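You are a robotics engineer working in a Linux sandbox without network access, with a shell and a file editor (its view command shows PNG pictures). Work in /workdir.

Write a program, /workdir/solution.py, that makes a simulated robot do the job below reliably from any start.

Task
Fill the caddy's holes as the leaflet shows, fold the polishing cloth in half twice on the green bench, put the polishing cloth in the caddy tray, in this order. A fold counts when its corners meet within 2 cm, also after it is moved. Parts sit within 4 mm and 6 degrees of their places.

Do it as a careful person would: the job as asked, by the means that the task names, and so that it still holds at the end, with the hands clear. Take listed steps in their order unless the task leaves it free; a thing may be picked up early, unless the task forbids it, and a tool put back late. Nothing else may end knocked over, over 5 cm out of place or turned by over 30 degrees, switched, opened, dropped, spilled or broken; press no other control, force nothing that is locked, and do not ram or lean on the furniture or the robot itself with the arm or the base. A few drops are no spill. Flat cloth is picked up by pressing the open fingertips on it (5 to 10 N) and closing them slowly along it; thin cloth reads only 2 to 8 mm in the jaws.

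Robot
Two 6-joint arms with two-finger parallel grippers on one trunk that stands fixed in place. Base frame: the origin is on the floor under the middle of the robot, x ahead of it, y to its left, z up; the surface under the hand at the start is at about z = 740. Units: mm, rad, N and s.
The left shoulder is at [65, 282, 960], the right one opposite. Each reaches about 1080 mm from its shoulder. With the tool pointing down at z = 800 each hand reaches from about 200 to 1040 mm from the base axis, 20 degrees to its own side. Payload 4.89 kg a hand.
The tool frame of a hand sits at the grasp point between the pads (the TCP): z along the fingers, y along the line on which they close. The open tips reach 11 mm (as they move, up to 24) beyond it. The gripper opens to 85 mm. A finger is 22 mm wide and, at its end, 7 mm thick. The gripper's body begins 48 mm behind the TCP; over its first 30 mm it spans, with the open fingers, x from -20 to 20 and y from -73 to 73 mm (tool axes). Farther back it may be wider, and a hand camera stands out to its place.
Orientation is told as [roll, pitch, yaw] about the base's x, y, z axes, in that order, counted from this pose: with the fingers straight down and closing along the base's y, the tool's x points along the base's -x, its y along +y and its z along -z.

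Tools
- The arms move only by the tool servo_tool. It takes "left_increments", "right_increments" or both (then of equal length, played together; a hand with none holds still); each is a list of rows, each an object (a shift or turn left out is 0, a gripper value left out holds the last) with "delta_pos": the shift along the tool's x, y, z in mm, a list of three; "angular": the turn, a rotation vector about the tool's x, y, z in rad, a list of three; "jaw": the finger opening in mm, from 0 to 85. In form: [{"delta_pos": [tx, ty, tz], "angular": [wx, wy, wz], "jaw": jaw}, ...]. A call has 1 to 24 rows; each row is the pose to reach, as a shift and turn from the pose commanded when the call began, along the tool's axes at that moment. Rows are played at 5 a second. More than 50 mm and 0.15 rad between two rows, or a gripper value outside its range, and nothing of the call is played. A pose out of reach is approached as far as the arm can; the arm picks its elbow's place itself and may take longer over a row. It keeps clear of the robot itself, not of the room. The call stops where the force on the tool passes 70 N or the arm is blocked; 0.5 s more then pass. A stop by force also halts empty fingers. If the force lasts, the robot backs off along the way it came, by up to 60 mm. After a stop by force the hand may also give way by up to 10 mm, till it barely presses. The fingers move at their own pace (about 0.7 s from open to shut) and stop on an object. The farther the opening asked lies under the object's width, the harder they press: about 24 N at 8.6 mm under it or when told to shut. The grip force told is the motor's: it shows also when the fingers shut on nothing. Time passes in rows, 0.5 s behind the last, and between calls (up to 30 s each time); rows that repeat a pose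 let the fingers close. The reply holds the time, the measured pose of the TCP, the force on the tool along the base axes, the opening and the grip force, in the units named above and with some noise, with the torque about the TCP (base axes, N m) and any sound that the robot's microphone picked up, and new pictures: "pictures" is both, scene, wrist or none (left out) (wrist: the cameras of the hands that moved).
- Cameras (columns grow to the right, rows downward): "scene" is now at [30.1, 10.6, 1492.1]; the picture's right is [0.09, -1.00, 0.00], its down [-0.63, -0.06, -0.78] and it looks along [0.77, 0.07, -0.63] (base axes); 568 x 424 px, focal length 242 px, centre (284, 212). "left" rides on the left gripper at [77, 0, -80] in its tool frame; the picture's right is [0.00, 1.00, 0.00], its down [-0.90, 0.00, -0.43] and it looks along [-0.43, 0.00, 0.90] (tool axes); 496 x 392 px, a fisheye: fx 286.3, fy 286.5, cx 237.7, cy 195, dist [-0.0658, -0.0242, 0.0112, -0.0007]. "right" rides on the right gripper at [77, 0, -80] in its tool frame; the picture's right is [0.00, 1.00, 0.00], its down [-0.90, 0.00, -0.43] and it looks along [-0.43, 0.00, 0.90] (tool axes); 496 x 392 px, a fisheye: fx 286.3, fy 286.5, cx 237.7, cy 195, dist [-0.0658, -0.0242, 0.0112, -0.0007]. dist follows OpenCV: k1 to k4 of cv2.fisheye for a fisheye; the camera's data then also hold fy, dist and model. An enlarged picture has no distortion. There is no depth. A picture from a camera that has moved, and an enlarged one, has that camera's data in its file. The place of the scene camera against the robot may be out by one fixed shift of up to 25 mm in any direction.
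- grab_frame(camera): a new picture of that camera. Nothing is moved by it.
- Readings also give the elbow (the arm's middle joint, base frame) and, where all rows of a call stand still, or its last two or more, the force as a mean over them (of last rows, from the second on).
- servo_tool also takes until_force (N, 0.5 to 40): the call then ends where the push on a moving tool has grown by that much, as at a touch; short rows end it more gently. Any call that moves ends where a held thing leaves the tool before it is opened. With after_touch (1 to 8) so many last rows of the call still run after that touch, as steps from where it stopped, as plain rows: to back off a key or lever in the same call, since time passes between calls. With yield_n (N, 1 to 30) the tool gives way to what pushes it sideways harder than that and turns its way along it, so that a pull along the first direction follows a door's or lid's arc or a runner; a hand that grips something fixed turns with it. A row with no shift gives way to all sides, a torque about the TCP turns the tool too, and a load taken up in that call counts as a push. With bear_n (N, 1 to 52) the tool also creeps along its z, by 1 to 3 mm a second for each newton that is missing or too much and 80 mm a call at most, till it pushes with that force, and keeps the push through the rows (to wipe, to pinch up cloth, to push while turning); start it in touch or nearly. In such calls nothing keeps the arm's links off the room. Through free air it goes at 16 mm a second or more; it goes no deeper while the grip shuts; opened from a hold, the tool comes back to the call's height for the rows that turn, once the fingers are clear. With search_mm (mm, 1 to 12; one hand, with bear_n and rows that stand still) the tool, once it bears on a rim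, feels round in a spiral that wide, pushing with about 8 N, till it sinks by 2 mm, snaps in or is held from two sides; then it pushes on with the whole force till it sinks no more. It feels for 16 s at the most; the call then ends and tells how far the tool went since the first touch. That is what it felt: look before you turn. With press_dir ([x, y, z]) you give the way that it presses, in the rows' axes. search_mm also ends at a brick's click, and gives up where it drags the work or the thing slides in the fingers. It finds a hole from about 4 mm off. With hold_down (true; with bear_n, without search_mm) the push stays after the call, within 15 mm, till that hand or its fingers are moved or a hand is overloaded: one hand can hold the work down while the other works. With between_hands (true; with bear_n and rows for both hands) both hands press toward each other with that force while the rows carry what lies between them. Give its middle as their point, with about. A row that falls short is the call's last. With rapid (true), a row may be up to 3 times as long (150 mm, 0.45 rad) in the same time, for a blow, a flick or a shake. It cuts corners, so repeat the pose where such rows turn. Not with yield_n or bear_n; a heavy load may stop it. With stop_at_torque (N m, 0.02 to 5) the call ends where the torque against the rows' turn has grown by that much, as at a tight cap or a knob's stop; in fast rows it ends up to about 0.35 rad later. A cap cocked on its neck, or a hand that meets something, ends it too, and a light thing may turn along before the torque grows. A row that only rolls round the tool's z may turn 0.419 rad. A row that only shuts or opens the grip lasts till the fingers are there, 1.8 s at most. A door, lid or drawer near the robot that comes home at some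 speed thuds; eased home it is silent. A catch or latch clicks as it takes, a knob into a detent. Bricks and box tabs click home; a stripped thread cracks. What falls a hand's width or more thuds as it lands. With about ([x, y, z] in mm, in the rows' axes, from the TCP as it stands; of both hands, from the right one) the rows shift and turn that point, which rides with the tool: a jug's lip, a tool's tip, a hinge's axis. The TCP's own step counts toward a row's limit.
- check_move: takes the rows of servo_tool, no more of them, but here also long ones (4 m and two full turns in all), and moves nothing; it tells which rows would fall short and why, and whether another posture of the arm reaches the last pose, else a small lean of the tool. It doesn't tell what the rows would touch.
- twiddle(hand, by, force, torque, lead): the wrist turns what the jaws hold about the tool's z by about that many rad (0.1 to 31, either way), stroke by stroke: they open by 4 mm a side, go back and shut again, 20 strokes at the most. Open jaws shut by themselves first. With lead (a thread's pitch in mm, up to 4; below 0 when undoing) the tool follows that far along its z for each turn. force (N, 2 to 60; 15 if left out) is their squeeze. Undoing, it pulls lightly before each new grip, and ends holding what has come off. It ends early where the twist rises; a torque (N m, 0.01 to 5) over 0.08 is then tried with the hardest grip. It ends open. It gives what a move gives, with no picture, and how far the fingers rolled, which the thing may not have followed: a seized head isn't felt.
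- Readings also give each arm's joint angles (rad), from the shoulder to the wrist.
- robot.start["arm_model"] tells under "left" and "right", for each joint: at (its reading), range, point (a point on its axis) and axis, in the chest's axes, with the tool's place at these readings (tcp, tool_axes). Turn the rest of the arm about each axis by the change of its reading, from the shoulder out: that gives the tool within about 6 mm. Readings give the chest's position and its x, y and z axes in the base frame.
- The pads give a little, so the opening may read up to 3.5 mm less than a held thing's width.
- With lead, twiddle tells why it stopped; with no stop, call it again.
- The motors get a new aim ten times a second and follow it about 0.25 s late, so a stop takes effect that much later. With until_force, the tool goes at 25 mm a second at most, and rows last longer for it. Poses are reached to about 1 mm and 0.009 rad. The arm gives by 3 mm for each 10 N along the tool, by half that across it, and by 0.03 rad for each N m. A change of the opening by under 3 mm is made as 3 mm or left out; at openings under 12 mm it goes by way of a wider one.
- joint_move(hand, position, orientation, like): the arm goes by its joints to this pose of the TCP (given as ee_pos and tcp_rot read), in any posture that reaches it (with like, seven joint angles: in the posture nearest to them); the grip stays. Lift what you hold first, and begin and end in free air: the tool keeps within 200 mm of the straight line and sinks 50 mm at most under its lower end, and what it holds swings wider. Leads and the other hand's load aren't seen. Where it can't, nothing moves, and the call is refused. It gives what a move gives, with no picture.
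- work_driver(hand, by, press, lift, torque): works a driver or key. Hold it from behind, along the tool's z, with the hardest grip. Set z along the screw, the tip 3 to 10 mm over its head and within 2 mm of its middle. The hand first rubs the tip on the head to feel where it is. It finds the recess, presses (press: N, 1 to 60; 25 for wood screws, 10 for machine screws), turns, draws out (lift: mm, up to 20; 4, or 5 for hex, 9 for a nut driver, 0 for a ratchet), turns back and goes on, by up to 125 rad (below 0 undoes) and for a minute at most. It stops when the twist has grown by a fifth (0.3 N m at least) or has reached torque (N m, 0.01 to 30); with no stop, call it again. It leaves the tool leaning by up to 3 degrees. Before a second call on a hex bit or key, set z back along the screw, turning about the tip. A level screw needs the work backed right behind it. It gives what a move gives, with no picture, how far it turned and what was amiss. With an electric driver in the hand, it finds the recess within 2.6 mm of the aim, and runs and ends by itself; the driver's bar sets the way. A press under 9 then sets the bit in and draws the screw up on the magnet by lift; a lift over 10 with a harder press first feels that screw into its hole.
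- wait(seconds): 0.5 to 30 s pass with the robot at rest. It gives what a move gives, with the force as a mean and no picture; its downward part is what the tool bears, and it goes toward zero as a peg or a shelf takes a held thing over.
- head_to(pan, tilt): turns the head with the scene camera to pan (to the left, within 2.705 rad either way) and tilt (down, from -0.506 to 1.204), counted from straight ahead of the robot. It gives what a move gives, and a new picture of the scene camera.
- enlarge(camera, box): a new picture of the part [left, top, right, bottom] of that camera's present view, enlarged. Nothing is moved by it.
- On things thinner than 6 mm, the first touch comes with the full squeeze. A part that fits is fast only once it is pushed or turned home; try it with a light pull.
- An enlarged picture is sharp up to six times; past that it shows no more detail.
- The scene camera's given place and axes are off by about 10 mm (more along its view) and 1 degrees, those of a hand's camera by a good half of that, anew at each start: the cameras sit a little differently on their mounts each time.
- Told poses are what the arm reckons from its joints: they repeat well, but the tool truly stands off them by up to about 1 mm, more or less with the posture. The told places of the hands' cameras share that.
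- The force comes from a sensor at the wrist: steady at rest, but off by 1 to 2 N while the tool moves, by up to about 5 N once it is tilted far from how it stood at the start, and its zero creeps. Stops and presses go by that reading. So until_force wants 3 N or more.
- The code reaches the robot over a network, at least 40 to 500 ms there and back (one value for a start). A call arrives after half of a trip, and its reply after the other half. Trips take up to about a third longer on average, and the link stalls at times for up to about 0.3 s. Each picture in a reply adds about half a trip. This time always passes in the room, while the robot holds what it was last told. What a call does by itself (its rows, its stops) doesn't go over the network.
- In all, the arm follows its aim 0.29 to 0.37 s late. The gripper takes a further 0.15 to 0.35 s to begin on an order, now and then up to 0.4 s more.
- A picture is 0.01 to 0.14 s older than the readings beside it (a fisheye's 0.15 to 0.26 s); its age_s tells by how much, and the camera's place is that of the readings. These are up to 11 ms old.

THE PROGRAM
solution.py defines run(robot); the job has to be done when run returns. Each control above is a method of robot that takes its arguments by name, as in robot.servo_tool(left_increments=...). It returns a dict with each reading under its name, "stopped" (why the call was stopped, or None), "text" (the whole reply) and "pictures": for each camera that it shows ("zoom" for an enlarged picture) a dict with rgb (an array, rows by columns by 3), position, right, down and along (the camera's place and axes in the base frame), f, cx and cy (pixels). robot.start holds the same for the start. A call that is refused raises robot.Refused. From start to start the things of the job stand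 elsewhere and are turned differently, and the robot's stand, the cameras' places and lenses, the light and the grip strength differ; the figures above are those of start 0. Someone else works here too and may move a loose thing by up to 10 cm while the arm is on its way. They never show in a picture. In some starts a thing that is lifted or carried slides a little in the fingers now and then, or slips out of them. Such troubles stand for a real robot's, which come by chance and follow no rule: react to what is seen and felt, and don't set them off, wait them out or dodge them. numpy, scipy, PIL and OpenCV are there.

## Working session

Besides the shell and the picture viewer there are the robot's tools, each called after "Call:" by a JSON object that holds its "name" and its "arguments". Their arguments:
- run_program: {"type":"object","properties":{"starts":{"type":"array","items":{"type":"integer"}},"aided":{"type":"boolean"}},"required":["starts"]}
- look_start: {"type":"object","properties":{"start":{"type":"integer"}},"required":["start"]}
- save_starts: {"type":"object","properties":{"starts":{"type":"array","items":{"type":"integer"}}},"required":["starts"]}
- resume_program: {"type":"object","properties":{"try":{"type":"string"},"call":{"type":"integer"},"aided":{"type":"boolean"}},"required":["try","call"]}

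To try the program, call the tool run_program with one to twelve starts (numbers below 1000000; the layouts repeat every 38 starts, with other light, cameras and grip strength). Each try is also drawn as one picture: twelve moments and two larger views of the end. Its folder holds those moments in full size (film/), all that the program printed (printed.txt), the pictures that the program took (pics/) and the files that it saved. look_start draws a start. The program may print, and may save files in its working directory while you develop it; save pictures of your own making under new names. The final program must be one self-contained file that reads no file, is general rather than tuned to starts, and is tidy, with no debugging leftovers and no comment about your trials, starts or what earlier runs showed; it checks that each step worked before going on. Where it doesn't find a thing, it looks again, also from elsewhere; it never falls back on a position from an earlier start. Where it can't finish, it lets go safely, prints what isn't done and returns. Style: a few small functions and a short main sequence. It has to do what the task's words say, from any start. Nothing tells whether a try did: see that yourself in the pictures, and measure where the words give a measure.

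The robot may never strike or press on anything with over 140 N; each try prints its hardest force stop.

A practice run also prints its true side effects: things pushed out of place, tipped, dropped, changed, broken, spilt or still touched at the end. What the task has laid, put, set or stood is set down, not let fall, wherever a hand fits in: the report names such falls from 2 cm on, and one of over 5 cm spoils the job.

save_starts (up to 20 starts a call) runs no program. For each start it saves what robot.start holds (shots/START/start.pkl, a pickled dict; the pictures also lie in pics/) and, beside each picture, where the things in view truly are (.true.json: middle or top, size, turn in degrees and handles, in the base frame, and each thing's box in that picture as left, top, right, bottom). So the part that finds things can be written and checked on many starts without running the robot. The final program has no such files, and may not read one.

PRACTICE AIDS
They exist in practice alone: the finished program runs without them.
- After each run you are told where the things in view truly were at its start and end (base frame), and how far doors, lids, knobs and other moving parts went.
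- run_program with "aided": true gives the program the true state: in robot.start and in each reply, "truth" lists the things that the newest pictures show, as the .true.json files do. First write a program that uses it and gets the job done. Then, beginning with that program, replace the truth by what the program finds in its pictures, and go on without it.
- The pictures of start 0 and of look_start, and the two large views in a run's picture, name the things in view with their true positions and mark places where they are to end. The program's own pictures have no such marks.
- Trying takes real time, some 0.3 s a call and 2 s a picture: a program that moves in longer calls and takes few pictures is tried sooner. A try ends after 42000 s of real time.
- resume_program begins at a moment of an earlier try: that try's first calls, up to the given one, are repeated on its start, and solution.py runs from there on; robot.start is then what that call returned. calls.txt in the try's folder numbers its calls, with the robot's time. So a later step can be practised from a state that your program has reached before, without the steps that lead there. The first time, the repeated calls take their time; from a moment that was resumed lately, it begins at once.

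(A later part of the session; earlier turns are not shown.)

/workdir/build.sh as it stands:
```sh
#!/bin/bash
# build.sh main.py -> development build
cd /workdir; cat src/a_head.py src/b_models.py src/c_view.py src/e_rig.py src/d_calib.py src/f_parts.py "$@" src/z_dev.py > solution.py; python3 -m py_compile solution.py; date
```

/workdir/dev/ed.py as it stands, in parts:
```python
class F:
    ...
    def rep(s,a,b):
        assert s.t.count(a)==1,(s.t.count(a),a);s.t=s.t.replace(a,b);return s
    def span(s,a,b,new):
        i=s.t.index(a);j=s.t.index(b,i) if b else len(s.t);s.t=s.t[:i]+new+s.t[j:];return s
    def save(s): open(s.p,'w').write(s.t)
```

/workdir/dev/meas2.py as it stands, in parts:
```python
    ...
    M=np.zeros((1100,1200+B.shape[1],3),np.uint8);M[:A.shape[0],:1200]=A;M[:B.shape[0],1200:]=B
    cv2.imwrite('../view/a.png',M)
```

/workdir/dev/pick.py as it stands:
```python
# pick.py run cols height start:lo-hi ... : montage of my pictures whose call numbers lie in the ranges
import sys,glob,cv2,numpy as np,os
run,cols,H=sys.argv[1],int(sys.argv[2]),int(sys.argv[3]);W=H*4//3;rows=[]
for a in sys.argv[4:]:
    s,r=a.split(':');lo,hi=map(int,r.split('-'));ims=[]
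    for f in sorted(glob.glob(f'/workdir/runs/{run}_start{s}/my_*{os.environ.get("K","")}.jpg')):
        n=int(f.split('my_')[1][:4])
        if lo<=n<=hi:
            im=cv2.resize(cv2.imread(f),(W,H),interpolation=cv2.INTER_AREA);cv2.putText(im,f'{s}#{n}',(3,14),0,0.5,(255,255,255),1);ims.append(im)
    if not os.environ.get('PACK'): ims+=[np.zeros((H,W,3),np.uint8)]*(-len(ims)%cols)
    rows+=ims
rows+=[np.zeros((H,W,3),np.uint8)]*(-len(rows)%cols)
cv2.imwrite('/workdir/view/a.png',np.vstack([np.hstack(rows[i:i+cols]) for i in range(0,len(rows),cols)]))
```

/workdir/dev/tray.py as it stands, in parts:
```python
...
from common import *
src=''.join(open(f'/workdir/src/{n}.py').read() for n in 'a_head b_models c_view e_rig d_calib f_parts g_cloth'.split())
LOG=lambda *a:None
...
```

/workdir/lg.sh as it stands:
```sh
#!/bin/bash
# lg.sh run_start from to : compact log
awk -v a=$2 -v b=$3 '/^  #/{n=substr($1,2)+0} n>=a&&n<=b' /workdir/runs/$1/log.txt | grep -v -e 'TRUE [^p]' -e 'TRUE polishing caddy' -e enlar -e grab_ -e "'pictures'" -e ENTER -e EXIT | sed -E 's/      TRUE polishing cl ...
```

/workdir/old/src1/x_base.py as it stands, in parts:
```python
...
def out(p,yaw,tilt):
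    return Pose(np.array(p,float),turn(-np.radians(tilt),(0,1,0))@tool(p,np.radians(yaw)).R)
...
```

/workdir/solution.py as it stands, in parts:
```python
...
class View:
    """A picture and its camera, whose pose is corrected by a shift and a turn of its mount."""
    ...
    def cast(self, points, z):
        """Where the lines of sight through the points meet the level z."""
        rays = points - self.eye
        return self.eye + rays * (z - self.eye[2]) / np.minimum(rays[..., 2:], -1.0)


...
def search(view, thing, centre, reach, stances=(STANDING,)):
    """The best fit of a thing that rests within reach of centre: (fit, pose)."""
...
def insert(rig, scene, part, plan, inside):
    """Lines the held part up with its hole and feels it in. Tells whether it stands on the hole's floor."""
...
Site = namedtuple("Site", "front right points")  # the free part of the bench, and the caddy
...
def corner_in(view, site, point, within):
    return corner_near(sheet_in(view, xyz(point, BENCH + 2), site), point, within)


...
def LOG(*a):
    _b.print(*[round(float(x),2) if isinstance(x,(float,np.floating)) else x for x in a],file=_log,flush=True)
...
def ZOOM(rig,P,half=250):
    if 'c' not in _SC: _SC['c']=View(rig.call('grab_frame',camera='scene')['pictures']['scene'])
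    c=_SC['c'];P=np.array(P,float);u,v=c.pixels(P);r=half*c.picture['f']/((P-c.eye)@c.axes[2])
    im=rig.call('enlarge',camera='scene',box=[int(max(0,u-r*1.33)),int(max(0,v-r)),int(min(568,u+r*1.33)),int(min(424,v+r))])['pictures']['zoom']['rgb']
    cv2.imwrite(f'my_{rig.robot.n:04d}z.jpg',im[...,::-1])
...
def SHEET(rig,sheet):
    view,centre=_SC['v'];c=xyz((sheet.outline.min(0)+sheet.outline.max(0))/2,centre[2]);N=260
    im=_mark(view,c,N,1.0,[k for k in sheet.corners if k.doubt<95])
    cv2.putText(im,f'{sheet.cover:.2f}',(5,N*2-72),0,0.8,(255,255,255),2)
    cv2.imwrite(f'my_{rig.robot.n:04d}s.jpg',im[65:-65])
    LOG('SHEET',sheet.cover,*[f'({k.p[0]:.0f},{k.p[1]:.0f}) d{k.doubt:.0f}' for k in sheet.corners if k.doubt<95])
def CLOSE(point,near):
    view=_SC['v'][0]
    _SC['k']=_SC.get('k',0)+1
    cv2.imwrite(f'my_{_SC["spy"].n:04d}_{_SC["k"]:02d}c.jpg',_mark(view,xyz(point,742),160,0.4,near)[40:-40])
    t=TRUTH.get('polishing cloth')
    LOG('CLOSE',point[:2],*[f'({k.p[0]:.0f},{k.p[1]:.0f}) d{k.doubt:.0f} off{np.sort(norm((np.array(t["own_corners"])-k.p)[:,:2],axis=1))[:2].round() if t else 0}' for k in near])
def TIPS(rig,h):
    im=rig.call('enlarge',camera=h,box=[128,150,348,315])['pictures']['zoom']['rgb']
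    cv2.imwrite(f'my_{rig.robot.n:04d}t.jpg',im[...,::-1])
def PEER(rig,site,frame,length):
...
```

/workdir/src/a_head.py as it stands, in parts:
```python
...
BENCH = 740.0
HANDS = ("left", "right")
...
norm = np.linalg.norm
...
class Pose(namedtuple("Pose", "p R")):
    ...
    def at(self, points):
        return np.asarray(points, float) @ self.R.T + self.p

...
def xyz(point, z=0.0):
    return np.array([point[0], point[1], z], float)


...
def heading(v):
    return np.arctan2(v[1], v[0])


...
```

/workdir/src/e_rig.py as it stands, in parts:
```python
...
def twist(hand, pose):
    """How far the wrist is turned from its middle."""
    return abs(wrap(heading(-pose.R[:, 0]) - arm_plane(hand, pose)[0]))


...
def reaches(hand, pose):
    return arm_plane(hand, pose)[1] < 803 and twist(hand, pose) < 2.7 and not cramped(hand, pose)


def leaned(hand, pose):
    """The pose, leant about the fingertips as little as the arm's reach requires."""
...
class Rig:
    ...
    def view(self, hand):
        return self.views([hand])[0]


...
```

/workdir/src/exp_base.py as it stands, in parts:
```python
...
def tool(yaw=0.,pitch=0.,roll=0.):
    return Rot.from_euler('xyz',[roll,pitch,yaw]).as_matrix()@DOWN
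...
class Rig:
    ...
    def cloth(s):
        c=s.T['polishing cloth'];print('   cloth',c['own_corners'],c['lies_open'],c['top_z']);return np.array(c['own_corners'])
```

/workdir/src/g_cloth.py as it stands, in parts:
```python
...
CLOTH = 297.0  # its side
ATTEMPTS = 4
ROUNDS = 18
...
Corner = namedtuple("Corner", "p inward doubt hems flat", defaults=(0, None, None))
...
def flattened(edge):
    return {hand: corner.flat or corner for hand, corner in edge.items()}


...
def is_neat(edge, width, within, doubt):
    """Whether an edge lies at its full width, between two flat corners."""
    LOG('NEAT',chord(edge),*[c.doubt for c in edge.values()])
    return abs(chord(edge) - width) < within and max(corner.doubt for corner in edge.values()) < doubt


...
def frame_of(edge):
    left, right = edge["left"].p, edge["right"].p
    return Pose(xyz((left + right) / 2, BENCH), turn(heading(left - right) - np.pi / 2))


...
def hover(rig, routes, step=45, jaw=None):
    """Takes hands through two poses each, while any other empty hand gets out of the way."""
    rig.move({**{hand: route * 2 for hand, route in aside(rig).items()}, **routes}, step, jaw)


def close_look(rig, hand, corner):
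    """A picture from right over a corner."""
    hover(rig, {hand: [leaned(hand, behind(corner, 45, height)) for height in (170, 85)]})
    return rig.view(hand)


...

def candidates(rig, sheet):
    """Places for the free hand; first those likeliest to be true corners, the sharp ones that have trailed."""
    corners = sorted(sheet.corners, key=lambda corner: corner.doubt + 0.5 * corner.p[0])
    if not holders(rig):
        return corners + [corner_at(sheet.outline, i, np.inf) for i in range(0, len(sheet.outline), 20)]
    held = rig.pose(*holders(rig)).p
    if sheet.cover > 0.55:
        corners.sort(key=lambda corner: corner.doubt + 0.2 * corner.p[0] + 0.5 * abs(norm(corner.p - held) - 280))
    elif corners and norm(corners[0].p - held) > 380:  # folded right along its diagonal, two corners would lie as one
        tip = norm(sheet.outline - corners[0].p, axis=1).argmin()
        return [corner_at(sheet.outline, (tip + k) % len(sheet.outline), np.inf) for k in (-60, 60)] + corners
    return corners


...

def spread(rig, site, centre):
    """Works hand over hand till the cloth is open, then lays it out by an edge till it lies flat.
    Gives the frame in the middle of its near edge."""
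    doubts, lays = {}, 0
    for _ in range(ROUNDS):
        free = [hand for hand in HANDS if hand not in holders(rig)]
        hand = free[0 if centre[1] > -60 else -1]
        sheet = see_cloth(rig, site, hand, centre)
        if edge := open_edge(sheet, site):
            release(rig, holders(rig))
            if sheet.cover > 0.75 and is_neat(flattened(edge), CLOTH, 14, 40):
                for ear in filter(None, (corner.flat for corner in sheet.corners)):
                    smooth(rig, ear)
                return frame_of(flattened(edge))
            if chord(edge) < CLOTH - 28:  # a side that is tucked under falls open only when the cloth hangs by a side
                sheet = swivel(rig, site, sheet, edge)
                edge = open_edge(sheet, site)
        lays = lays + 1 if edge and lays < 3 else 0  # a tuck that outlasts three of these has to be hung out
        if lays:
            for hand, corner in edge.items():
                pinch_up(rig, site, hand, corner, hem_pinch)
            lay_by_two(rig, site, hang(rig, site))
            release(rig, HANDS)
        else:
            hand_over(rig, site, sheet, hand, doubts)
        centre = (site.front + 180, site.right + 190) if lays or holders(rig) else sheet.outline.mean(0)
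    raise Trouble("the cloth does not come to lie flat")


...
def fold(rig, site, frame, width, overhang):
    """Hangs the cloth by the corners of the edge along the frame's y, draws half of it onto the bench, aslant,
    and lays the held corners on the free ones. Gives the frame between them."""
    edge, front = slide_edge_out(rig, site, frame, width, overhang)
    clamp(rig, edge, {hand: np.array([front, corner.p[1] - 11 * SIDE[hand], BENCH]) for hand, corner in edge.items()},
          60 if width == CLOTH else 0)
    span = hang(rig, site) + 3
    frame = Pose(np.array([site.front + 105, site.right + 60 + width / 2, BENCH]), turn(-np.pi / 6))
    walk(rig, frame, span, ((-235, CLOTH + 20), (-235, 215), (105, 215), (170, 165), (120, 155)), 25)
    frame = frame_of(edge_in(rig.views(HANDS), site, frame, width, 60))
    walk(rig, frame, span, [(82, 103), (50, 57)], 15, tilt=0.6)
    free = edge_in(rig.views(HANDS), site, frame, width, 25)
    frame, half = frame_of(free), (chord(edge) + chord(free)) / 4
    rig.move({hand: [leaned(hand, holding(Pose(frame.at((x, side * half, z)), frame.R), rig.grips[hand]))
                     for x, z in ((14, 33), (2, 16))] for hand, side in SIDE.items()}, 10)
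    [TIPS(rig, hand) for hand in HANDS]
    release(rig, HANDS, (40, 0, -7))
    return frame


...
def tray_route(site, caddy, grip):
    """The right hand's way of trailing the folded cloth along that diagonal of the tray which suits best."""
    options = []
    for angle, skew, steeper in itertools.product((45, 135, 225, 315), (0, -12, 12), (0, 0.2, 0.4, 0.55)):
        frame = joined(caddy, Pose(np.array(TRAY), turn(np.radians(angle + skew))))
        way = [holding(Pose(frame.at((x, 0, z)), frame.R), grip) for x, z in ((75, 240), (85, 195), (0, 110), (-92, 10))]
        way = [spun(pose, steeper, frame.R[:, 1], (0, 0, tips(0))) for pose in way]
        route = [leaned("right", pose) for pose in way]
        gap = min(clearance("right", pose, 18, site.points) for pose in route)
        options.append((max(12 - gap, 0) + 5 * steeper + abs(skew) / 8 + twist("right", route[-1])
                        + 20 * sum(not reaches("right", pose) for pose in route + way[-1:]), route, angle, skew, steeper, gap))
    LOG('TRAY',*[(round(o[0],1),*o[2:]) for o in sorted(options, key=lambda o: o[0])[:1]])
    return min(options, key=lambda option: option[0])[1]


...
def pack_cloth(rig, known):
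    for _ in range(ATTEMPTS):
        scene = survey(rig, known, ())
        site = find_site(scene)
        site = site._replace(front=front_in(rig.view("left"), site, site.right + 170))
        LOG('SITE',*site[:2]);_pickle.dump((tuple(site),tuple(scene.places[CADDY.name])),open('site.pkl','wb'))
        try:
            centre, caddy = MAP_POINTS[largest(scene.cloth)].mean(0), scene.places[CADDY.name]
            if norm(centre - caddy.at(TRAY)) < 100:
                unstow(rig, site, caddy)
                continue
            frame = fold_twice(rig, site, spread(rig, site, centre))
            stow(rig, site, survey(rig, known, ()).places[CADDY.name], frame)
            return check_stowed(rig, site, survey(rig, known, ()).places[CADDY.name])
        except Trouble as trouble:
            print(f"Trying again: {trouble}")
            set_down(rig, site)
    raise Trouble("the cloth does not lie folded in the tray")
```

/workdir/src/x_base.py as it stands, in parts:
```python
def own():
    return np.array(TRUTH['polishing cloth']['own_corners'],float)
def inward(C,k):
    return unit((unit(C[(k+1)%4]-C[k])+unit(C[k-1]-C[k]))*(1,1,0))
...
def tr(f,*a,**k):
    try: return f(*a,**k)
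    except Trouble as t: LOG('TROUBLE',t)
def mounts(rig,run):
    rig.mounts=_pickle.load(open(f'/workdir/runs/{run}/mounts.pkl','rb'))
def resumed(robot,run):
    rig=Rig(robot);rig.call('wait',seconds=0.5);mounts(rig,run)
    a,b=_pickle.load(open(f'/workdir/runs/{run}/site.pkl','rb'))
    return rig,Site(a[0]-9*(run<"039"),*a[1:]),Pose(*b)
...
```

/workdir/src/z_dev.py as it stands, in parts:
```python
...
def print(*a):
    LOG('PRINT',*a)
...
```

```bash
cd /workdir && python3 dev/curl.py 08? 090 091 2>/dev/null | head; python3 dev/curl.py 080 081 082 083 084 085 086 087 088 089 090 091 100; ./lg.sh 100_start80 240 262
```

```text
082:1     1 12 14  8  |   3  5  5 16  |   7  8  3  1  |   4 10  5  1  | 33 ['t', 't', 't', 't']
089:1   -11 11  3  9  |   4  4  4  9  |   5  4  2  1  |   5  5  3  1  | 9 ['', '', '', '']
  #240 L13 [720 219 1200] a0 w85 R13 [719 -220 1199] a0 w85 
SITE 527 -90
  #243 L8 [715 61 1172] [  0   3 -18] w85 R8 [539 -518 1119] a0 w85 
SHEET 0.98 (570,-88) d12 (866,203) d14 (583,203) d30 (861,-84) d41
NEAT 291 29 11
SMOOTH [864 -87 742. ] [-69  71  -0. ]
  #245 L17 [540 520 1121] a0 w0.0 R17 [840 -63 792] [-3  0 44] w0.0 
  #246 R8 [838 -60 765] [-4  0 44] F[-0.6 -1.1 0.3] w0.0 {'until_force': 4} stopped in row 8 (right hand): touch
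   T 570,-85,753 | 582,203,758 | 867,205,741 | 861,-84,741
  #247 R13 [851 -74 765] [-3  0 44] F[-1.3 0.1 2.9] w36 {'bear_n': 4}
   T 571,-85,754 | 582,203,759 | 867,206,741 | 860,-82,741
  #249 R4 [850 -73 853] [-3  0 44] w36 
   T 571,-85,754 | 582,203,759 | 867,206,741 | 861,-85,741
  #250 L12 [635 148 873] a0 w60 R12 [626 -38 874] a0 w60 
CLOSE [583 205] (584,203) d12 off[  3. 283.]
CLOSE [569 -90] (574,-86) d13 off[  3. 287.]
FREE [  1.1 145   2. ] [   3.9 -144.     2. ]
NEAT 289 12 12
  #252 L5 [637 149 783] a-1 w60 R5 [631 -37 784] a-1 w60 
  #253 L9 [637 149 760] a-1 F[-0.2 -0.3 0.6] w60 R9 [630 -37 760] a-1 F[-0.2 -0.6 1.5] w60 {'until_force': 4}
  #254 L8 [637 149 759] a-1 F[-0.7 0.0 4.7] w60 R8 [630 -36 760] a-1 F[-0.9 -1.0 4.6] w60 {'bear_n': 5}
   T 572,-85,754 | 583,203,759 | 867,206,741 | 861,-85,741
  #255 L12 [569 188 759] a1 F[0.8 -0.9 4.4] w60 R12 [569 1.7 759] a1 F[0.6 -1.1 3.4] w60 {'bear_n': 5}
   T 510,-49,750 | 508,240,749 | 799,254,741 | 803,-41,741
  #256 L4 [568 188 867] a1 w60 R4 [568 1.5 867] a1 w60 
   T 509,-49,749 | 508,240,749 | 798,254,741 | 803,-40,741
CLOSE [520.  239] (512,237) d14 off[  4. 286.]
CLOSE [520.  -49] (514,-49) d2 off[  5. 289.]
JUT 527 528 530
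  #258 check t=None/1628  left hand would fall short: row 2,3,4,5,6,7,8 (row 2: joint 4 at its end (1 is at the shoulder); short by 20 mm and 0.087 rad; another posture o
  #259 check t=None/1628  left hand would fall short: row 8 (row 8: joint 4 at its end (1 is at the shoulder); short by 11 mm and 0.0 rad; another posture of the arm reac
  #260 check t=None/1628  every row is in reach
TILT 1.1
  #261 L17 [528 270 901] [ 29  -6 -94] w70 R17 [527 -80 901] [-29  -6  93] w70 
  #262 L6 [505 170 751] [ 63  -3 -96] w70 
   T 509,-49,749 | 507,240,749 | 798,254,741 | 803,-40,741Traceback (most recent call last):
  File "/workdir/dev/curl.py", line 20, in <module>
    if l.startswith('EXIT stow'): S['end']=T[order]-746
                                             ^^^^^
NameError: name 'order' is not defined
```

```bash
cd /workdir && sed -i "s/if l.startswith('EXIT stow'): S\['end'\]=T\[order\]-746/if l.startswith('EXIT stow') and 'f1' in S and 'f2' in S: S['end']=T[order]-746/" dev/curl.py && python3 dev/curl.py 07{0,1,2,3,4,5,6,7,8,9} 08{0,1,2,3,4,5,6,7,8,9} 090 091 2>&1 | tail -40
```

```text
079:3     1 17 11  1  |   6  5  1  6  |   3  3  1  1  |   1  5  1  0  | 128 ['', 'tt', 'ttt', 'tt']
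079:9     1 22 21  1  |   1  1  1  6  |   3  3  2  1  |   5  5  4  1  | 8 ['tt', 'h', 'h', 't']
082:1     1 12 14  8  |   3  5  5 16  |   7  8  3  1  |   4 10  5  1  | 33 ['t', 't', 't', 't']
082:4     2 18 11 15  |   9  1  1 28  |  13  3  6  1  |   9  2  5  1  | 10 ['ttt', 'h', 'th', 'tt']
082:8     1 12 13  2  |   9  1  1  1  |   8  3  3  2  |   7  3  3  2  | 8 ['t', 'h', 'h', 't']
082:22    5 13 14  1  |  12  1  1  1  |  15 11  9  8  |  11  6  4  4  | 9 ['', 'h', 'h', 't']
082:24    1 22  6  1  |   5  3  4 12  |  14  9  5  1  |   8  7  4  1  | 15 ['', 'tt', 't', '']
082:25    1  8 25  1  |   3  2  1 10  |   7  6  5  2  |   7  8  6  1  | 9 ['', 't', 't', 't']
082:27    7  8 10  9  |  18  1  1 13  |  15  5  5  2  |  14  7  6  2  | 13 ['tt', 'ttt', 'tt', 'tttt']
089:1   -11 11  3  9  |   4  4  4  9  |   5  4  2  1  |   5  5  3  1  | 9 ['', '', '', '']
090:10    1  6  4  4  |   1  1  7 12  |  11 10  1  1  |   8  7  1  1  | 10 ['', 't', 't', '']
091:20    1  3  2 15  |   2  1  3 17  |   8  2  2  1  |   6  2  5  1  | 32 ['tttt', 'ttt', 'tt', 'ttt']
091:21    1  4  1  1  |   5  5  1  1  |   5  6  2  1  |   6  6  1  1  | 9 ['', 't', 't', 't']
091:31    2 23 35  1  |  11  6  1  2  |   2  4  1  1  |  13 12  9  3  | 12 ['', 't', 'tt', 't']
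091:44    1  8  6  7  |   7  6  5 14  |   7  7  1  1  |   8  7  1  1  | 9 ['', 't', 't', '']
091:51    2  3  1  1  |   2  1  3  2  |   5  2  1  3  |   8  3  2  2  | 14 ['', 't', 't', '']
091:54    1  3  3  1  |   1  1  1  5  |   3  1  3  1  |   3  1  3  1  | 13 ['ttt', 'h', 'h', 't']
091:66    1  7 27  5  |   8  3  1  2  |   9  7  5  1  |  10 10  7  1  | 11 ['', 't', 't', 't']
```

```bash
cd /workdir && cat > src/x2.py <<'EOF'
def run(robot):
    rig,site,caddy=resumed(robot,'100_start80')
    C=own();_b.print(C.tolist());out=[]
    for ids in (np.argsort(C[:,0])[:2],np.argsort(C[:,0])[2:]):
        ids=sorted(ids,key=lambda i:-C[i,1])
        edge={h:Corner(xyz(C[i],742),inward(C,i)) for h,i in zip(HANDS,ids)}
        frame=frame_of(edge)
        for x,z,pitch in ((80,100,0),(80,100,0.3),(100,80,0.4),(120,120,0.45)):
            hover(rig,{'left':[tool(frame.at((x,0,h)),0,pitch) for h in (150,z)]},jaw=85)
            v=rig.view('left');out.append(('mid',ids,(x,z,pitch),v.picture,rig.mounts['left']))
        if C[ids[0],0]<700:
            for h,c in edge.items():
                v=close_look(rig,h,c);out.append(('close',ids,h,v.picture,rig.mounts[h]))
    _pickle.dump((C,tuple(site),out),open('curl.pkl','wb'))
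EOF
./build.sh src/g_cloth.py src/x_base.py src/x2.py
```

```text
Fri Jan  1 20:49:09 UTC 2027
```

Call:
{"name": "resume_program", "arguments": {"try": "100_start80", "call": 249, "aided": true}}

```text
start 80: the program ran to its end; ended at 653 s after 21 calls; force stops 0; side effects: none; picture: runs/102_start80/film.png
truly, at the start (base frame, mm): polishing caddy middle [757.0, -415.0, 754.0], turned 34.0 degrees; shellac bottle middle [810.0, -43.0, 798.0], turned 24.0 degrees; oil dropper middle [928.0, -30.0, 791.0], turned 136.0 degrees; beeswax jar middle [866.0, 223.0, 767.0], turned -143.0 degrees; cork block middle [815.0, 43.0, 762.0], turned -20.0 degrees; polishing cloth middle [634.0, 184.0, 758.0], its own corners [[593.0, 288.0, 741.0], [672.0, 198.0, 740.0], [579.0, 105.0, 741.0], [643.0, 104.0, 771.0]], 19% lying open; green bench top [878.0, -20.0, 740.0], turned -90.0 degrees; caddy tray top [779.0, -447.0, 746.0], turned 34.0 degrees
truly, at the end (base frame, mm): polishing caddy middle [757.0, -415.0, 754.0], turned 34.0 degrees; shellac bottle middle [631.0, -369.0, 804.0], turned -2.0 degrees; oil dropper middle [671.0, -342.0, 797.0], turned -84.0 degrees; beeswax jar middle [717.0, -311.0, 773.0], turned 160.0 degrees; cork block middle [765.0, -279.0, 768.0], turned 34.0 degrees; polishing cloth middle [718.0, 59.0, 741.0], its own corners [[571.0, -85.0, 754.0], [582.0, 203.0, 759.0], [867.0, 206.0, 741.0], [861.0, -85.0, 741.0]], 98% lying open; green bench top [878.0, -20.0, 740.0], turned -90.0 degrees; caddy tray top [779.0, -448.0, 746.0], turned 34.0 degrees; leaflet middle [1089.0, -29.0, 873.0], turned -88.0 degrees
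[[571.0, -85.0, 754.0], [582.0, 203.0, 759.0], [867.0, 206.0, 741.0], [861.0, -85.0, 741.0]]
real 32
```

```bash
cd /workdir && cat > dev/final.py <<'EOF'
# final.py [out]: the program without the development hooks
import re,sys,py_compile
s=''.join(open(f'/workdir/src/{n}.py').read() for n in 'a_head b_models c_view e_rig d_calib f_parts g_cloth y_main'.split())
s=re.sub(r'^ *\[?(LOG|SHEET|CLOSE|ZOOM|TIPS|PEER)\(.*\n','',s,flags=re.M)
assert not re.search(r'LOG|SHEET|CLOSE|ZOOM|TIPS|PEER|pickle',s)
out=sys.argv[1] if len(sys.argv)>1 else '/workdir/solution.py'
open(out,'w').write(s);py_compile.compile(out,doraise=True);print(len(s.splitlines()),'lines; longest',max(map(len,s.splitlines())))
EOF
python3 dev/final.py dev/fin.py
cat > dev/c2.py <<'EOF'
import sys,pickle;sys.path.insert(0,'dev')
from fin import *
np.set_printoptions(precision=1,suppress=True)
C,site,out=pickle.load(open(sys.argv[1],'rb'));site=Site(*site);ims=[]
for kind,ids,par,pic,m in out:
    v=View(pic,m);ims.append(v.rgb[...,::-1])
    for i in ids if kind=='mid' else [ids[HANDS.index(par)]]:
        try:
            c=corner_in(v,site,C[i],40);s=(c.p-v.eye)[:2]/(v.eye-c.p)[2]
            print(kind,par,'true',C[i],'seen',(c.p-C[i])[:2],'resid',(c.p-v.cast(C[i],742))[:2],'slope',s.round(2).tolist(),'doubt',round(c.doubt))
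        except Trouble as t: print(kind,par,t)
ims+=[0*ims[0]]*(-len(ims)%4)
cv2.imwrite('view/a.png',cv2.resize(np.vstack([np.hstack(ims[i:i+4]) for i in range(0,len(ims),4)]),None,fx=0.7,fy=0.7,interpolation=cv2.INTER_AREA))
EOF
python3 dev/c2.py runs/102_start80/curl.pkl
```

```text
Traceback (most recent call last):
  File "/workdir/dev/final.py", line 5, in <module>
    assert not re.search(r'LOG|SHEET|CLOSE|ZOOM|TIPS|PEER|pickle',s)
           ^^^^^^^^^^^^^^^^^^^^^^^^^^^^^^^^^^^^^^^^^^^^^^^^^^^^^^^^^
AssertionError
Traceback (most recent call last):
  File "/workdir/dev/c2.py", line 2, in <module>
    from fin import *
ModuleNotFoundError: No module named 'fin'
```

View /workdir/view/a.png

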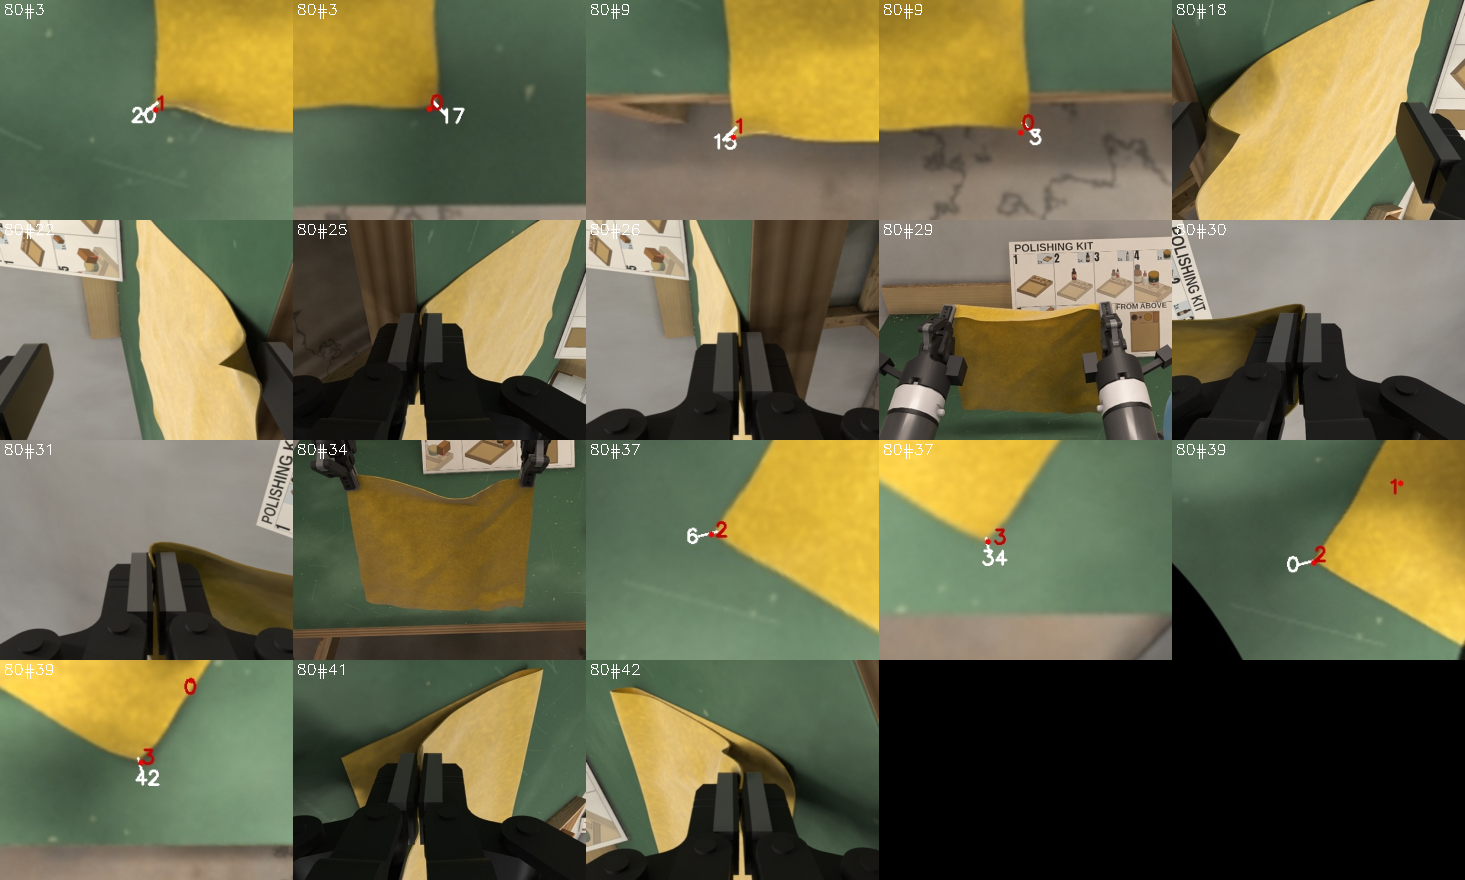

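```bash
cd /workdir && sed -i "s/assert not re.search(r'LOG|SHEET|CLOSE|ZOOM|TIPS|PEER|pickle',s)/assert not re.search(r'\\\\b(LOG|SHEET|CLOSE|ZOOM|TIPS|PEER|_pickle)\\\\b',s)/" dev/final.py && python3 dev/final.py dev/fin.py && python3 dev/c2.py runs/102_start80/curl.pkl
```

```text
1478 lines; longest 127
mid (80, 100, 0) true [582. 203. 759.] seen [1.4 2.1] resid [  1.6 -12.6] slope [-0.0, 0.8] doubt 6
mid (80, 100, 0) true [571. -85. 754.] seen [ 0.8 -9.6] resid [1.7 1. ] slope [-0.07, -0.87] doubt 2
mid (80, 100, 0.3) true [582. 203. 759.] seen [-1.6  5.1] resid [ 1.1 -8.2] slope [-0.16, 0.74] doubt 0
mid (80, 100, 0.3) true [571. -85. 754.] seen [-0.7 -8.5] resid [1.9 1.1] slope [-0.21, -0.79] doubt 2
mid (100, 80, 0.4) true [582. 203. 759.] seen [-4.7  8. ] resid [ 1.5 -6.7] slope [-0.36, 0.83] doubt 2
mid (100, 80, 0.4) true [571. -85. 754.] seen [-2.7 -9.5] resid [2.3 1. ] slope [-0.41, -0.86] doubt 4
mid (120, 120, 0.45) true [582. 203. 759.] seen [-5.   6.5] resid [ 2.1 -5.3] slope [-0.4, 0.67] doubt 0
mid (120, 120, 0.45) true [571. -85. 754.] seen [-3.4 -7.4] resid [2.1 0.8] slope [-0.45, -0.68] doubt 3
close left true [582. 203. 759.] seen [ 4.2 -1.4] resid [2.9 1.1] slope [0.09, -0.14] doubt 32
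close right true [571. -85. 754.] seen [4.3 2. ] resid [2.9 0.4] slope [0.13, 0.13] doubt 46
mid (80, 100, 0) true [867. 206. 741.] seen [ 0.3 -2. ] resid [ 0.4 -1.7] slope [0.13, 0.38] doubt 0
mid (80, 100, 0) true [861. -85. 741.] seen [-0.5  0.7] resid [-0.4 -0.1] slope [0.1, -0.78] doubt 45
mid (80, 100, 0.3) true [867. 206. 741.] seen [-0.2 -1.4] resid [-0.1 -1.1] slope [0.13, 0.38] doubt 0
mid (80, 100, 0.3) true [861. -85. 741.] seen [-1.2  0. ] resid [-1.1 -0.8] slope [0.1, -0.78] doubt 47
mid (100, 80, 0.4) true [867. 206. 741.] seen [-0.1 -1.5] resid [ 0.  -1.2] slope [0.13, 0.38] doubt 2
mid (100, 80, 0.4) true [861. -85. 741.] seen [-0.4  0.7] resid [-0.3 -0.1] slope [0.1, -0.78] doubt 44
mid (120, 120, 0.45) true [867. 206. 741.] seen [-0.2 -1.5] resid [-0.  -1.1] slope [0.13, 0.38] doubt 2
mid (120, 120, 0.45) true [861. -85. 741.] seen [-0.5  0.7] resid [-0.4 -0. ] slope [0.1, -0.78] doubt 45
```

View /workdir/view/a.png

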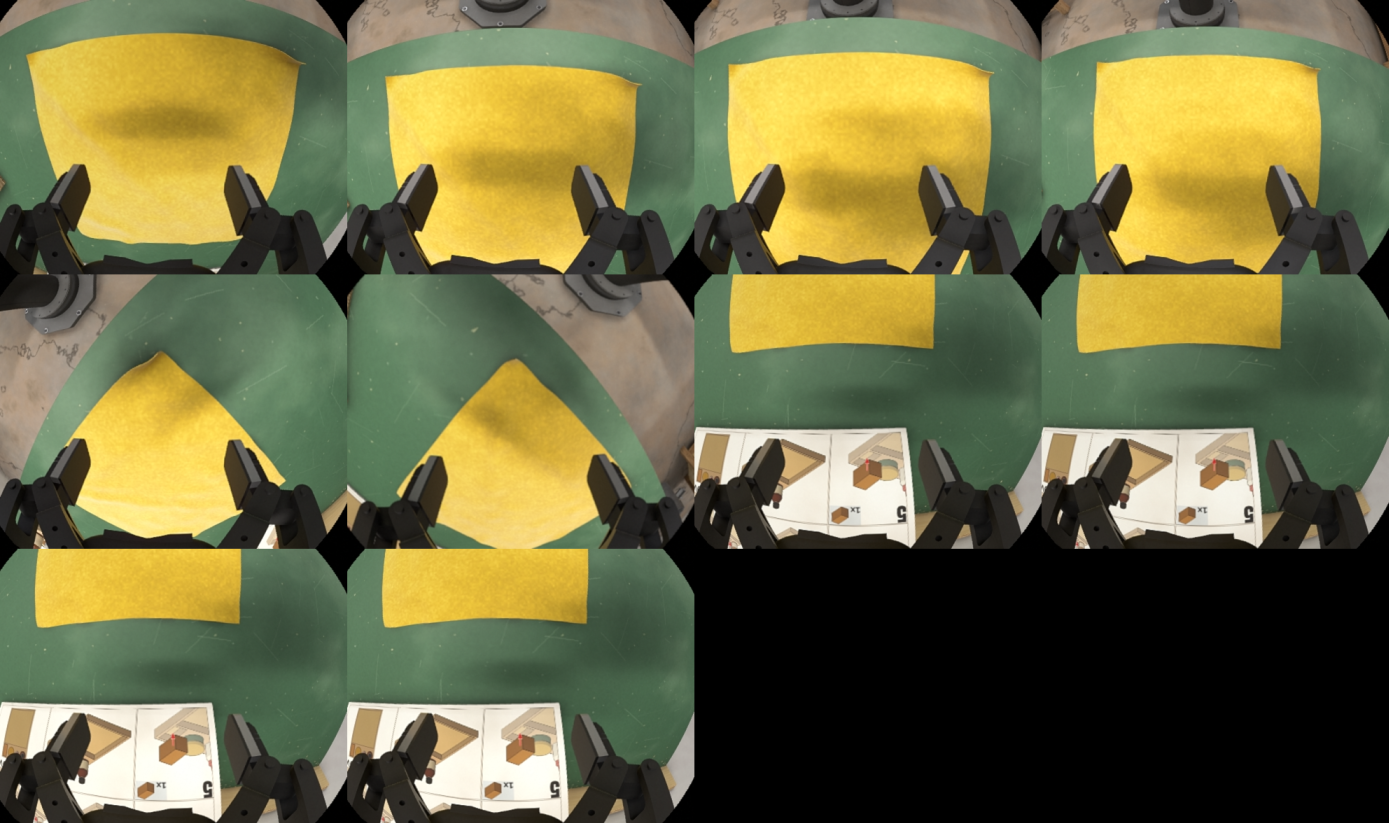

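```bash
cd /workdir && cat > /tmp/e.py <<'EOF'
import sys;sys.path.insert(0,'dev');from ed import F
f=F('g_cloth.py')
f.rep('''def candidates(rig, sheet):''','''def curl(rig, site, edge):
    """How high the higher corner of an edge stands, by sights from right above and from over the cloth."""
    frame = frame_of(edge)
    hover(rig, {"left": [leaned("left", tool(frame.at((120, 0, z)), heading(frame.R[:, 0]), 0.45)) for z in (170, 115)]})
    aslant, levels, heights = rig.view("left"), BENCH + np.arange(30)[:, None], []
    for hand, corner in edge.items():
        a, b = (view.cast(corner_in(view, site, corner.p, 35).p, levels) for view in (aslant, close_look(rig, hand, corner)))
        heights.append(norm(a - b, axis=1).argmin())
    LOG('CURL',*heights)
    return max(heights)


def candidates(rig, sheet):''')
f.rep('''                return frame_of(flattened(edge))
''','''                if lays == 3 or curl(rig, site, flattened(edge)) < 7:  # a curled corner would stand off in the stack
                    return frame_of(flattened(edge))
''')
f.rep("ATTEMPTS = 4","ATTEMPTS = 8")
f.rep("((14, 33), (2, 16))","((13, 33), (1, 16))")
f.span("        options.append((max(12 - gap, 0) + 5 * steeper","    return min(options, key=lambda option: option[0])[1]",'''        options.append((max(12 - gap, 0) + 5 * steeper + abs(skew) / 8 + twist("right", route[-1])
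                        + 20 * sum(not reaches("right", pose) for pose in route + way[-1:]), route))
        LOG('OPT',round(options[-1][0],1),angle,skew,steeper,gap)
''')
f.save()
EOF
cat dev/ed.py; python3 /tmp/e.py; sed -n '/^def tray_route/,/^def stow/p' src/g_cloth.py; grep -n "TRAY" dev/*.py | head
```

```text
class F:
    def __init__(s,p): s.p='/workdir/src/'+p;s.t=open(s.p).read()
    def rep(s,a,b):
        assert s.t.count(a)==1,(s.t.count(a),a);s.t=s.t.replace(a,b);return s
    def span(s,a,b,new):
        i=s.t.index(a);j=s.t.index(b,i) if b else len(s.t);s.t=s.t[:i]+new+s.t[j:];return s
    def save(s): open(s.p,'w').write(s.t)
def tray_route(site, caddy, grip):
    """The right hand's way of trailing the folded cloth along that diagonal of the tray which suits best."""
    options = []
    for angle, skew, steeper in itertools.product((45, 135, 225, 315), (0, -12, 12), (0, 0.2, 0.4, 0.55)):
        frame = joined(caddy, Pose(np.array(TRAY), turn(np.radians(angle + skew))))
        way = [holding(Pose(frame.at((x, 0, z)), frame.R), grip) for x, z in ((75, 240), (85, 195), (0, 110), (-92, 10))]
        way = [spun(pose, steeper, frame.R[:, 1], (0, 0, tips(0))) for pose in way]
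        route = [leaned("right", pose) for pose in way]
        gap = min(clearance("right", pose, 18, site.points) for pose in route)
        options.append((max(12 - gap, 0) + 5 * steeper + abs(skew) / 8 + twist("right", route[-1])
                        + 20 * sum(not reaches("right", pose) for pose in route + way[-1:]), route))
        LOG('OPT',round(options[-1][0],1),angle,skew,steeper,gap)
    return min(options, key=lambda option: option[0])[1]


def stow(rig, site, caddy, frame):
dev/fin.py:97:              (oblong(204, 209, FLOOR, y=TRAY[1]), (175, 155, 115)),
dev/fin.py:110:RIM, FLOOR, RACK, TRAY = 28.0, 6.0, 108.5, (0.0, -39.0, 6.0)
dev/fin.py:1396:        frame = joined(caddy, Pose(np.array(TRAY), turn(np.radians(angle + skew))))
dev/fin.py:1422:    sheet = see_folded(rig, site, "right", Pose(caddy.at(TRAY - xyz((CLOTH, CLOTH)) / 4), caddy.R), 0.5)[0]
dev/fin.py:1423:    if np.abs(caddy.local(sheet.outline) - TRAY)[:, :2].max() > 108:
dev/fin.py:1429:    poses = [tool(caddy.at(TRAY) + TIP, yaw) for yaw in np.arange(-1.6, 1.6, 0.2)]
dev/fin.py:1445:            if norm(centre - caddy.at(TRAY)) < 100:
dev/layers.py:18:        if l.startswith('TRAY'): w=re.sub(r'np.float64|[(),]','',l).split()[1:];ang=np.radians(float(w[1])+float(w[2])+cad)
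dev/rel.py:8:        if l.startswith('TRAY'):
dev/stack.py:14:        if l.startswith('TRAY'): S['tray']=l.strip()
```

```bash
cd /workdir && cat > /tmp/e.py <<'EOF'
import sys;sys.path.insert(0,'dev');from ed import F
f=F('g_cloth.py')
f.rep("        LOG('OPT',round(options[-1][0],1),angle,skew,steeper,gap)\n","")
f.span("def curl(rig, site, edge):","def candidates(rig, sheet):",'''def is_curled(rig, site, edge):
    """Whether a corner of the edge stands up, by sights of it from over the cloth and from right above."""
    frame, levels = frame_of(edge), BENCH + np.arange(30)[:, None]
    hover(rig, {"left": [leaned("left", tool(frame.at((120, 0, z)), heading(frame.R[:, 0]), 0.45)) for z in (170, 115)]})
    aslant = rig.view("left")
    for hand, corner in edge.items():
        views = aslant, close_look(rig, hand, corner)
        a, b = (view.cast(corner_in(view, site, corner.p, 35).p, levels) for view in views)
        LOG('CURL',hand,norm(a - b, axis=1).argmin())
        if norm(a - b, axis=1).argmin() > 6:
            return True
    return False


''')
f.rep('''                if lays == 3 or curl(rig, site, flattened(edge)) < 7:  # a curled corner would stand off in the stack
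''','''                if lays == 3 or not is_curled(rig, site, flattened(edge)):  # a curl would stand off from the stack
''')
f.rep('''def spread(rig, site, centre):
    """Works hand over hand till the cloth is open, then lays it out by an edge till it lies flat.
    Gives the frame in the middle of its near edge."""
    doubts, lays = {}, 0
    for _ in range(ROUNDS):''','''def spread(rig, site, centre, anew):
    """Works hand over hand till the cloth is open, then lays it out by an edge till it lies flat; if anew,
    then at least once. Gives the frame in the middle of its near edge."""
    doubts, lays = {}, 0
    for rounds in range(ROUNDS):''')
f.rep("            if sheet.cover > 0.75 and is_neat(","            if (rounds or not anew) and sheet.cover > 0.75 and is_neat(")
f.rep("    for _ in range(ATTEMPTS):","    for attempt in range(ATTEMPTS):")
f.rep("spread(rig, site, centre))","spread(rig, site, centre, anew=attempt > 0))")
f.save()
f=F('z_dev.py')
f.t+='''_tray_route=tray_route
def tray_route(site,caddy,grip):
    r=_tray_route(site,caddy,grip);LOG('TRAY',0,round(float(np.degrees(heading((r[1].p-r[2].p)@caddy.R)))),0);return r
'''
f.save()
EOF
python3 /tmp/e.py
cat > src/x1.py <<'EOF'
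def run(robot):
    rig,site,caddy=resumed(robot,'100_start80')
    fr=tr(spread,rig,site,own().mean(0),False)
    _b.print(own().tolist())
    fr=tr(fold_twice,rig,site,fr)
    tr(stow,rig,site,caddy,fr)
EOF
./build.sh src/g_cloth.py src/x_base.py src/x1.py; cat dev/story.py
```

```text
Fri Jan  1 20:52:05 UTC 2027
# story.py RUN [starts]: the cloth's story in few words
import sys,glob,re,ast,numpy as np
def pairs(C):
    C=np.array(C,float);d=lambda i,j:np.linalg.norm(C[i]-C[j]);p=lambda i,j:np.linalg.norm((C[i]-C[j])[:2])
    m=max(d(i,j) for i in range(4) for j in range(i))
    if m<70: return f'<{m:.0f}>'
    a=min([((0,1),(2,3)),((1,2),(0,3))],key=lambda q:d(*q[0])+d(*q[1]))
    a=sorted(a,key=lambda q:-C[q[0]][1])
    return '<'+' '.join(f'{d(i,j):.0f}' for i,j in a)+'>'
for f in sorted(glob.glob(f'/workdir/runs/{sys.argv[1]}_start*/log.txt'),key=lambda f:int(f.split('start')[1].split('/')[0])):
    st=f.split('start')[1].split('/')[0]
    if sys.argv[2:] and st not in sys.argv[2:]: continue
    style="t";out=[];C=None;n=0;free=0;wait=0
    for l in open(f):
        if m:=re.match(r'  #(\d+) ',l): n=int(m[1])
        if 'TRUE polishing cloth' in l: C=ast.literal_eval(l[l.index('[['):l.index(']]')+2])
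        if l.startswith('SITE'): out.append(f'\n   SITE#{n}({l.split()[1][:3]},{float(l.split()[2]):.0f})')
        if l.startswith('SHEET'): out.append('s'+l.split()[1].lstrip('0'))
        w=l.split()
        if l.startswith('ENTER pinch_up'): style=w[3][0]
        if "'bear_n': 7" in l:
            h=re.search(r' ([LR])\d+ \[([^\]]*)\]',l);P=np.array(h[2].split(),float);wd=float(re.search(r' w([\d.]+)',l)[1])
            d=np.linalg.norm(np.array(C)[:,:2]-P[:2],axis=1) if C else np.array([99])
            out.append((h[1] if style=='h' else h[1].lower())+(str(d.argmin()) if d.min()<(60 if style=='h' else 24) else '?')+('x' if wd<0.25 else f'w{wd:.0f}' if wd>2.4 else ''))
        if l.startswith('NEAT'): out.append('n({:.0f},{:.0f},{:.0f})'.format(*map(float,w[1:])))
        if l.startswith('FRONT'): out.append('c')
        if l.startswith('SPAN'): out.append('sp'+w[1][:3])
        if l.startswith('ENTER lay_by_one'): out.append('one')
        if l.startswith('ENTER swivel'): out.append('SWIVEL')
        if l.startswith('ENTER fold'): out.append(f'F#{n}')
        if l.startswith('EXIT') and w[1] in('fold','stow','slide_out'): out.append({'fo':'fold','se':'fold2','st':'stow','sl':'slide'}[w[1][:2]]+(pairs(C) if C else ''))
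        if l.startswith('OBLONG'): ob='ob('+','.join(x[1:] if x[0]=='0' else x for x in (w[1],w[2],w[4]))+')'
        if 'neatly folded' in l: out.append(ob)

        if l.startswith('STOWED'): out.append(f'STOWED#{n}:'+l.split()[1][:3])
        if l.startswith(('PRINT','CRASH','REFUSED')): out.append(f'[#{n} '+l.strip().replace('PRINT ','').replace('Trying again: ','')[:42]+']')
        if 'out of reach,' in l: out.append(f'(reach#{n})')
        if 'thud' in l: out.append(f'(thud#{n})')
    print(st+':',*out)
```

Call:
{"name": "resume_program", "arguments": {"try": "100_start80", "call": 249, "aided": true}}

```text
start 80: the program ran to its end; ended at 959 s after 158 calls; force stops 0; side effects: none; picture: runs/103_start80/film.png
truly, at the start (base frame, mm): polishing caddy middle [757.0, -415.0, 754.0], turned 34.0 degrees; shellac bottle middle [810.0, -43.0, 798.0], turned 24.0 degrees; oil dropper middle [928.0, -30.0, 791.0], turned 136.0 degrees; beeswax jar middle [866.0, 223.0, 767.0], turned -143.0 degrees; cork block middle [815.0, 43.0, 762.0], turned -20.0 degrees; polishing cloth middle [634.0, 184.0, 758.0], its own corners [[593.0, 288.0, 741.0], [672.0, 198.0, 740.0], [579.0, 105.0, 741.0], [643.0, 104.0, 771.0]], 19% lying open; green bench top [878.0, -20.0, 740.0], turned -90.0 degrees; caddy tray top [779.0, -447.0, 746.0], turned 34.0 degrees
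truly, at the end (base frame, mm): polishing caddy middle [757.0, -415.0, 754.0], turned 34.0 degrees; shellac bottle middle [631.0, -369.0, 804.0], turned -2.0 degrees; oil dropper middle [671.0, -342.0, 797.0], turned -84.0 degrees; beeswax jar middle [717.0, -311.0, 773.0], turned 160.0 degrees; cork block middle [765.0, -279.0, 768.0], turned 34.0 degrees; polishing cloth middle [777.0, -452.0, 749.0], its own corners [[686.0, -422.0, 759.0], [686.0, -433.0, 748.0], [682.0, -423.0, 747.0], [692.0, -424.0, 760.0]], 26% lying open; green bench top [878.0, -20.0, 740.0], turned -90.0 degrees; caddy tray top [779.0, -448.0, 746.0], turned 34.0 degrees; cherry sample middle [717.0, -857.0, 749.0], turned -92.0 degrees
[[813.0, -74.0, 753.0], [827.0, 191.0, 750.0], [624.0, 238.0, 741.0], [609.0, -57.0, 744.0]]
real 1009
```

```bash
cd /workdir && sed -i "s/        if l.startswith('FRONT'): out.append('c')/        if l.startswith('CURL'):\n            P=np.array(C,float) if C else None;near=sorted(np.argsort(P[:,0])[:2],key=lambda i:-P[i,1]) if C else 0\n            out.append('c'+w[1][0]+w[2]+(f'\/{P[near[w[1]==\"right\"],2]-740:.0f}' if C else ''))/" dev/story.py && python3 dev/story.py 103; python3 dev/layers.py 103; python3 dev/curl.py 103; PACK=1 K='[sztc]' python3 dev/pick.py 103 6 190 80:0-200
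```

```text
80: s.99 n(292,28,11) cl15/19 L1 R0 s.82 n(297,8,0) cl1/1 cr6/4 F#50 n(293,0,34) n(275,35,40) n(275,0,0) fold<13 7> s.51 s.51 slide<7 13> F#97 n(143,25,3) n(144,16,23) n(145,5,4) fold<14> s.26 s.26 slide<18> stow<16>
103:80     1  -4  12 |   1   1  10 |  -3  -8   0   ||   10   1  13 |   4   2  12 |   6  -9   1   16
median     1  -4  12 |   1   1  10 |  -3  -8   0   ||   10   1  13 |   4   2  12 |   6  -9   1
103:80    4 13 10  1  |  12  9  7 10  |  13 11  1  1  |  14 13  2  1  | 16 ['', 'h', 'h', '']
```

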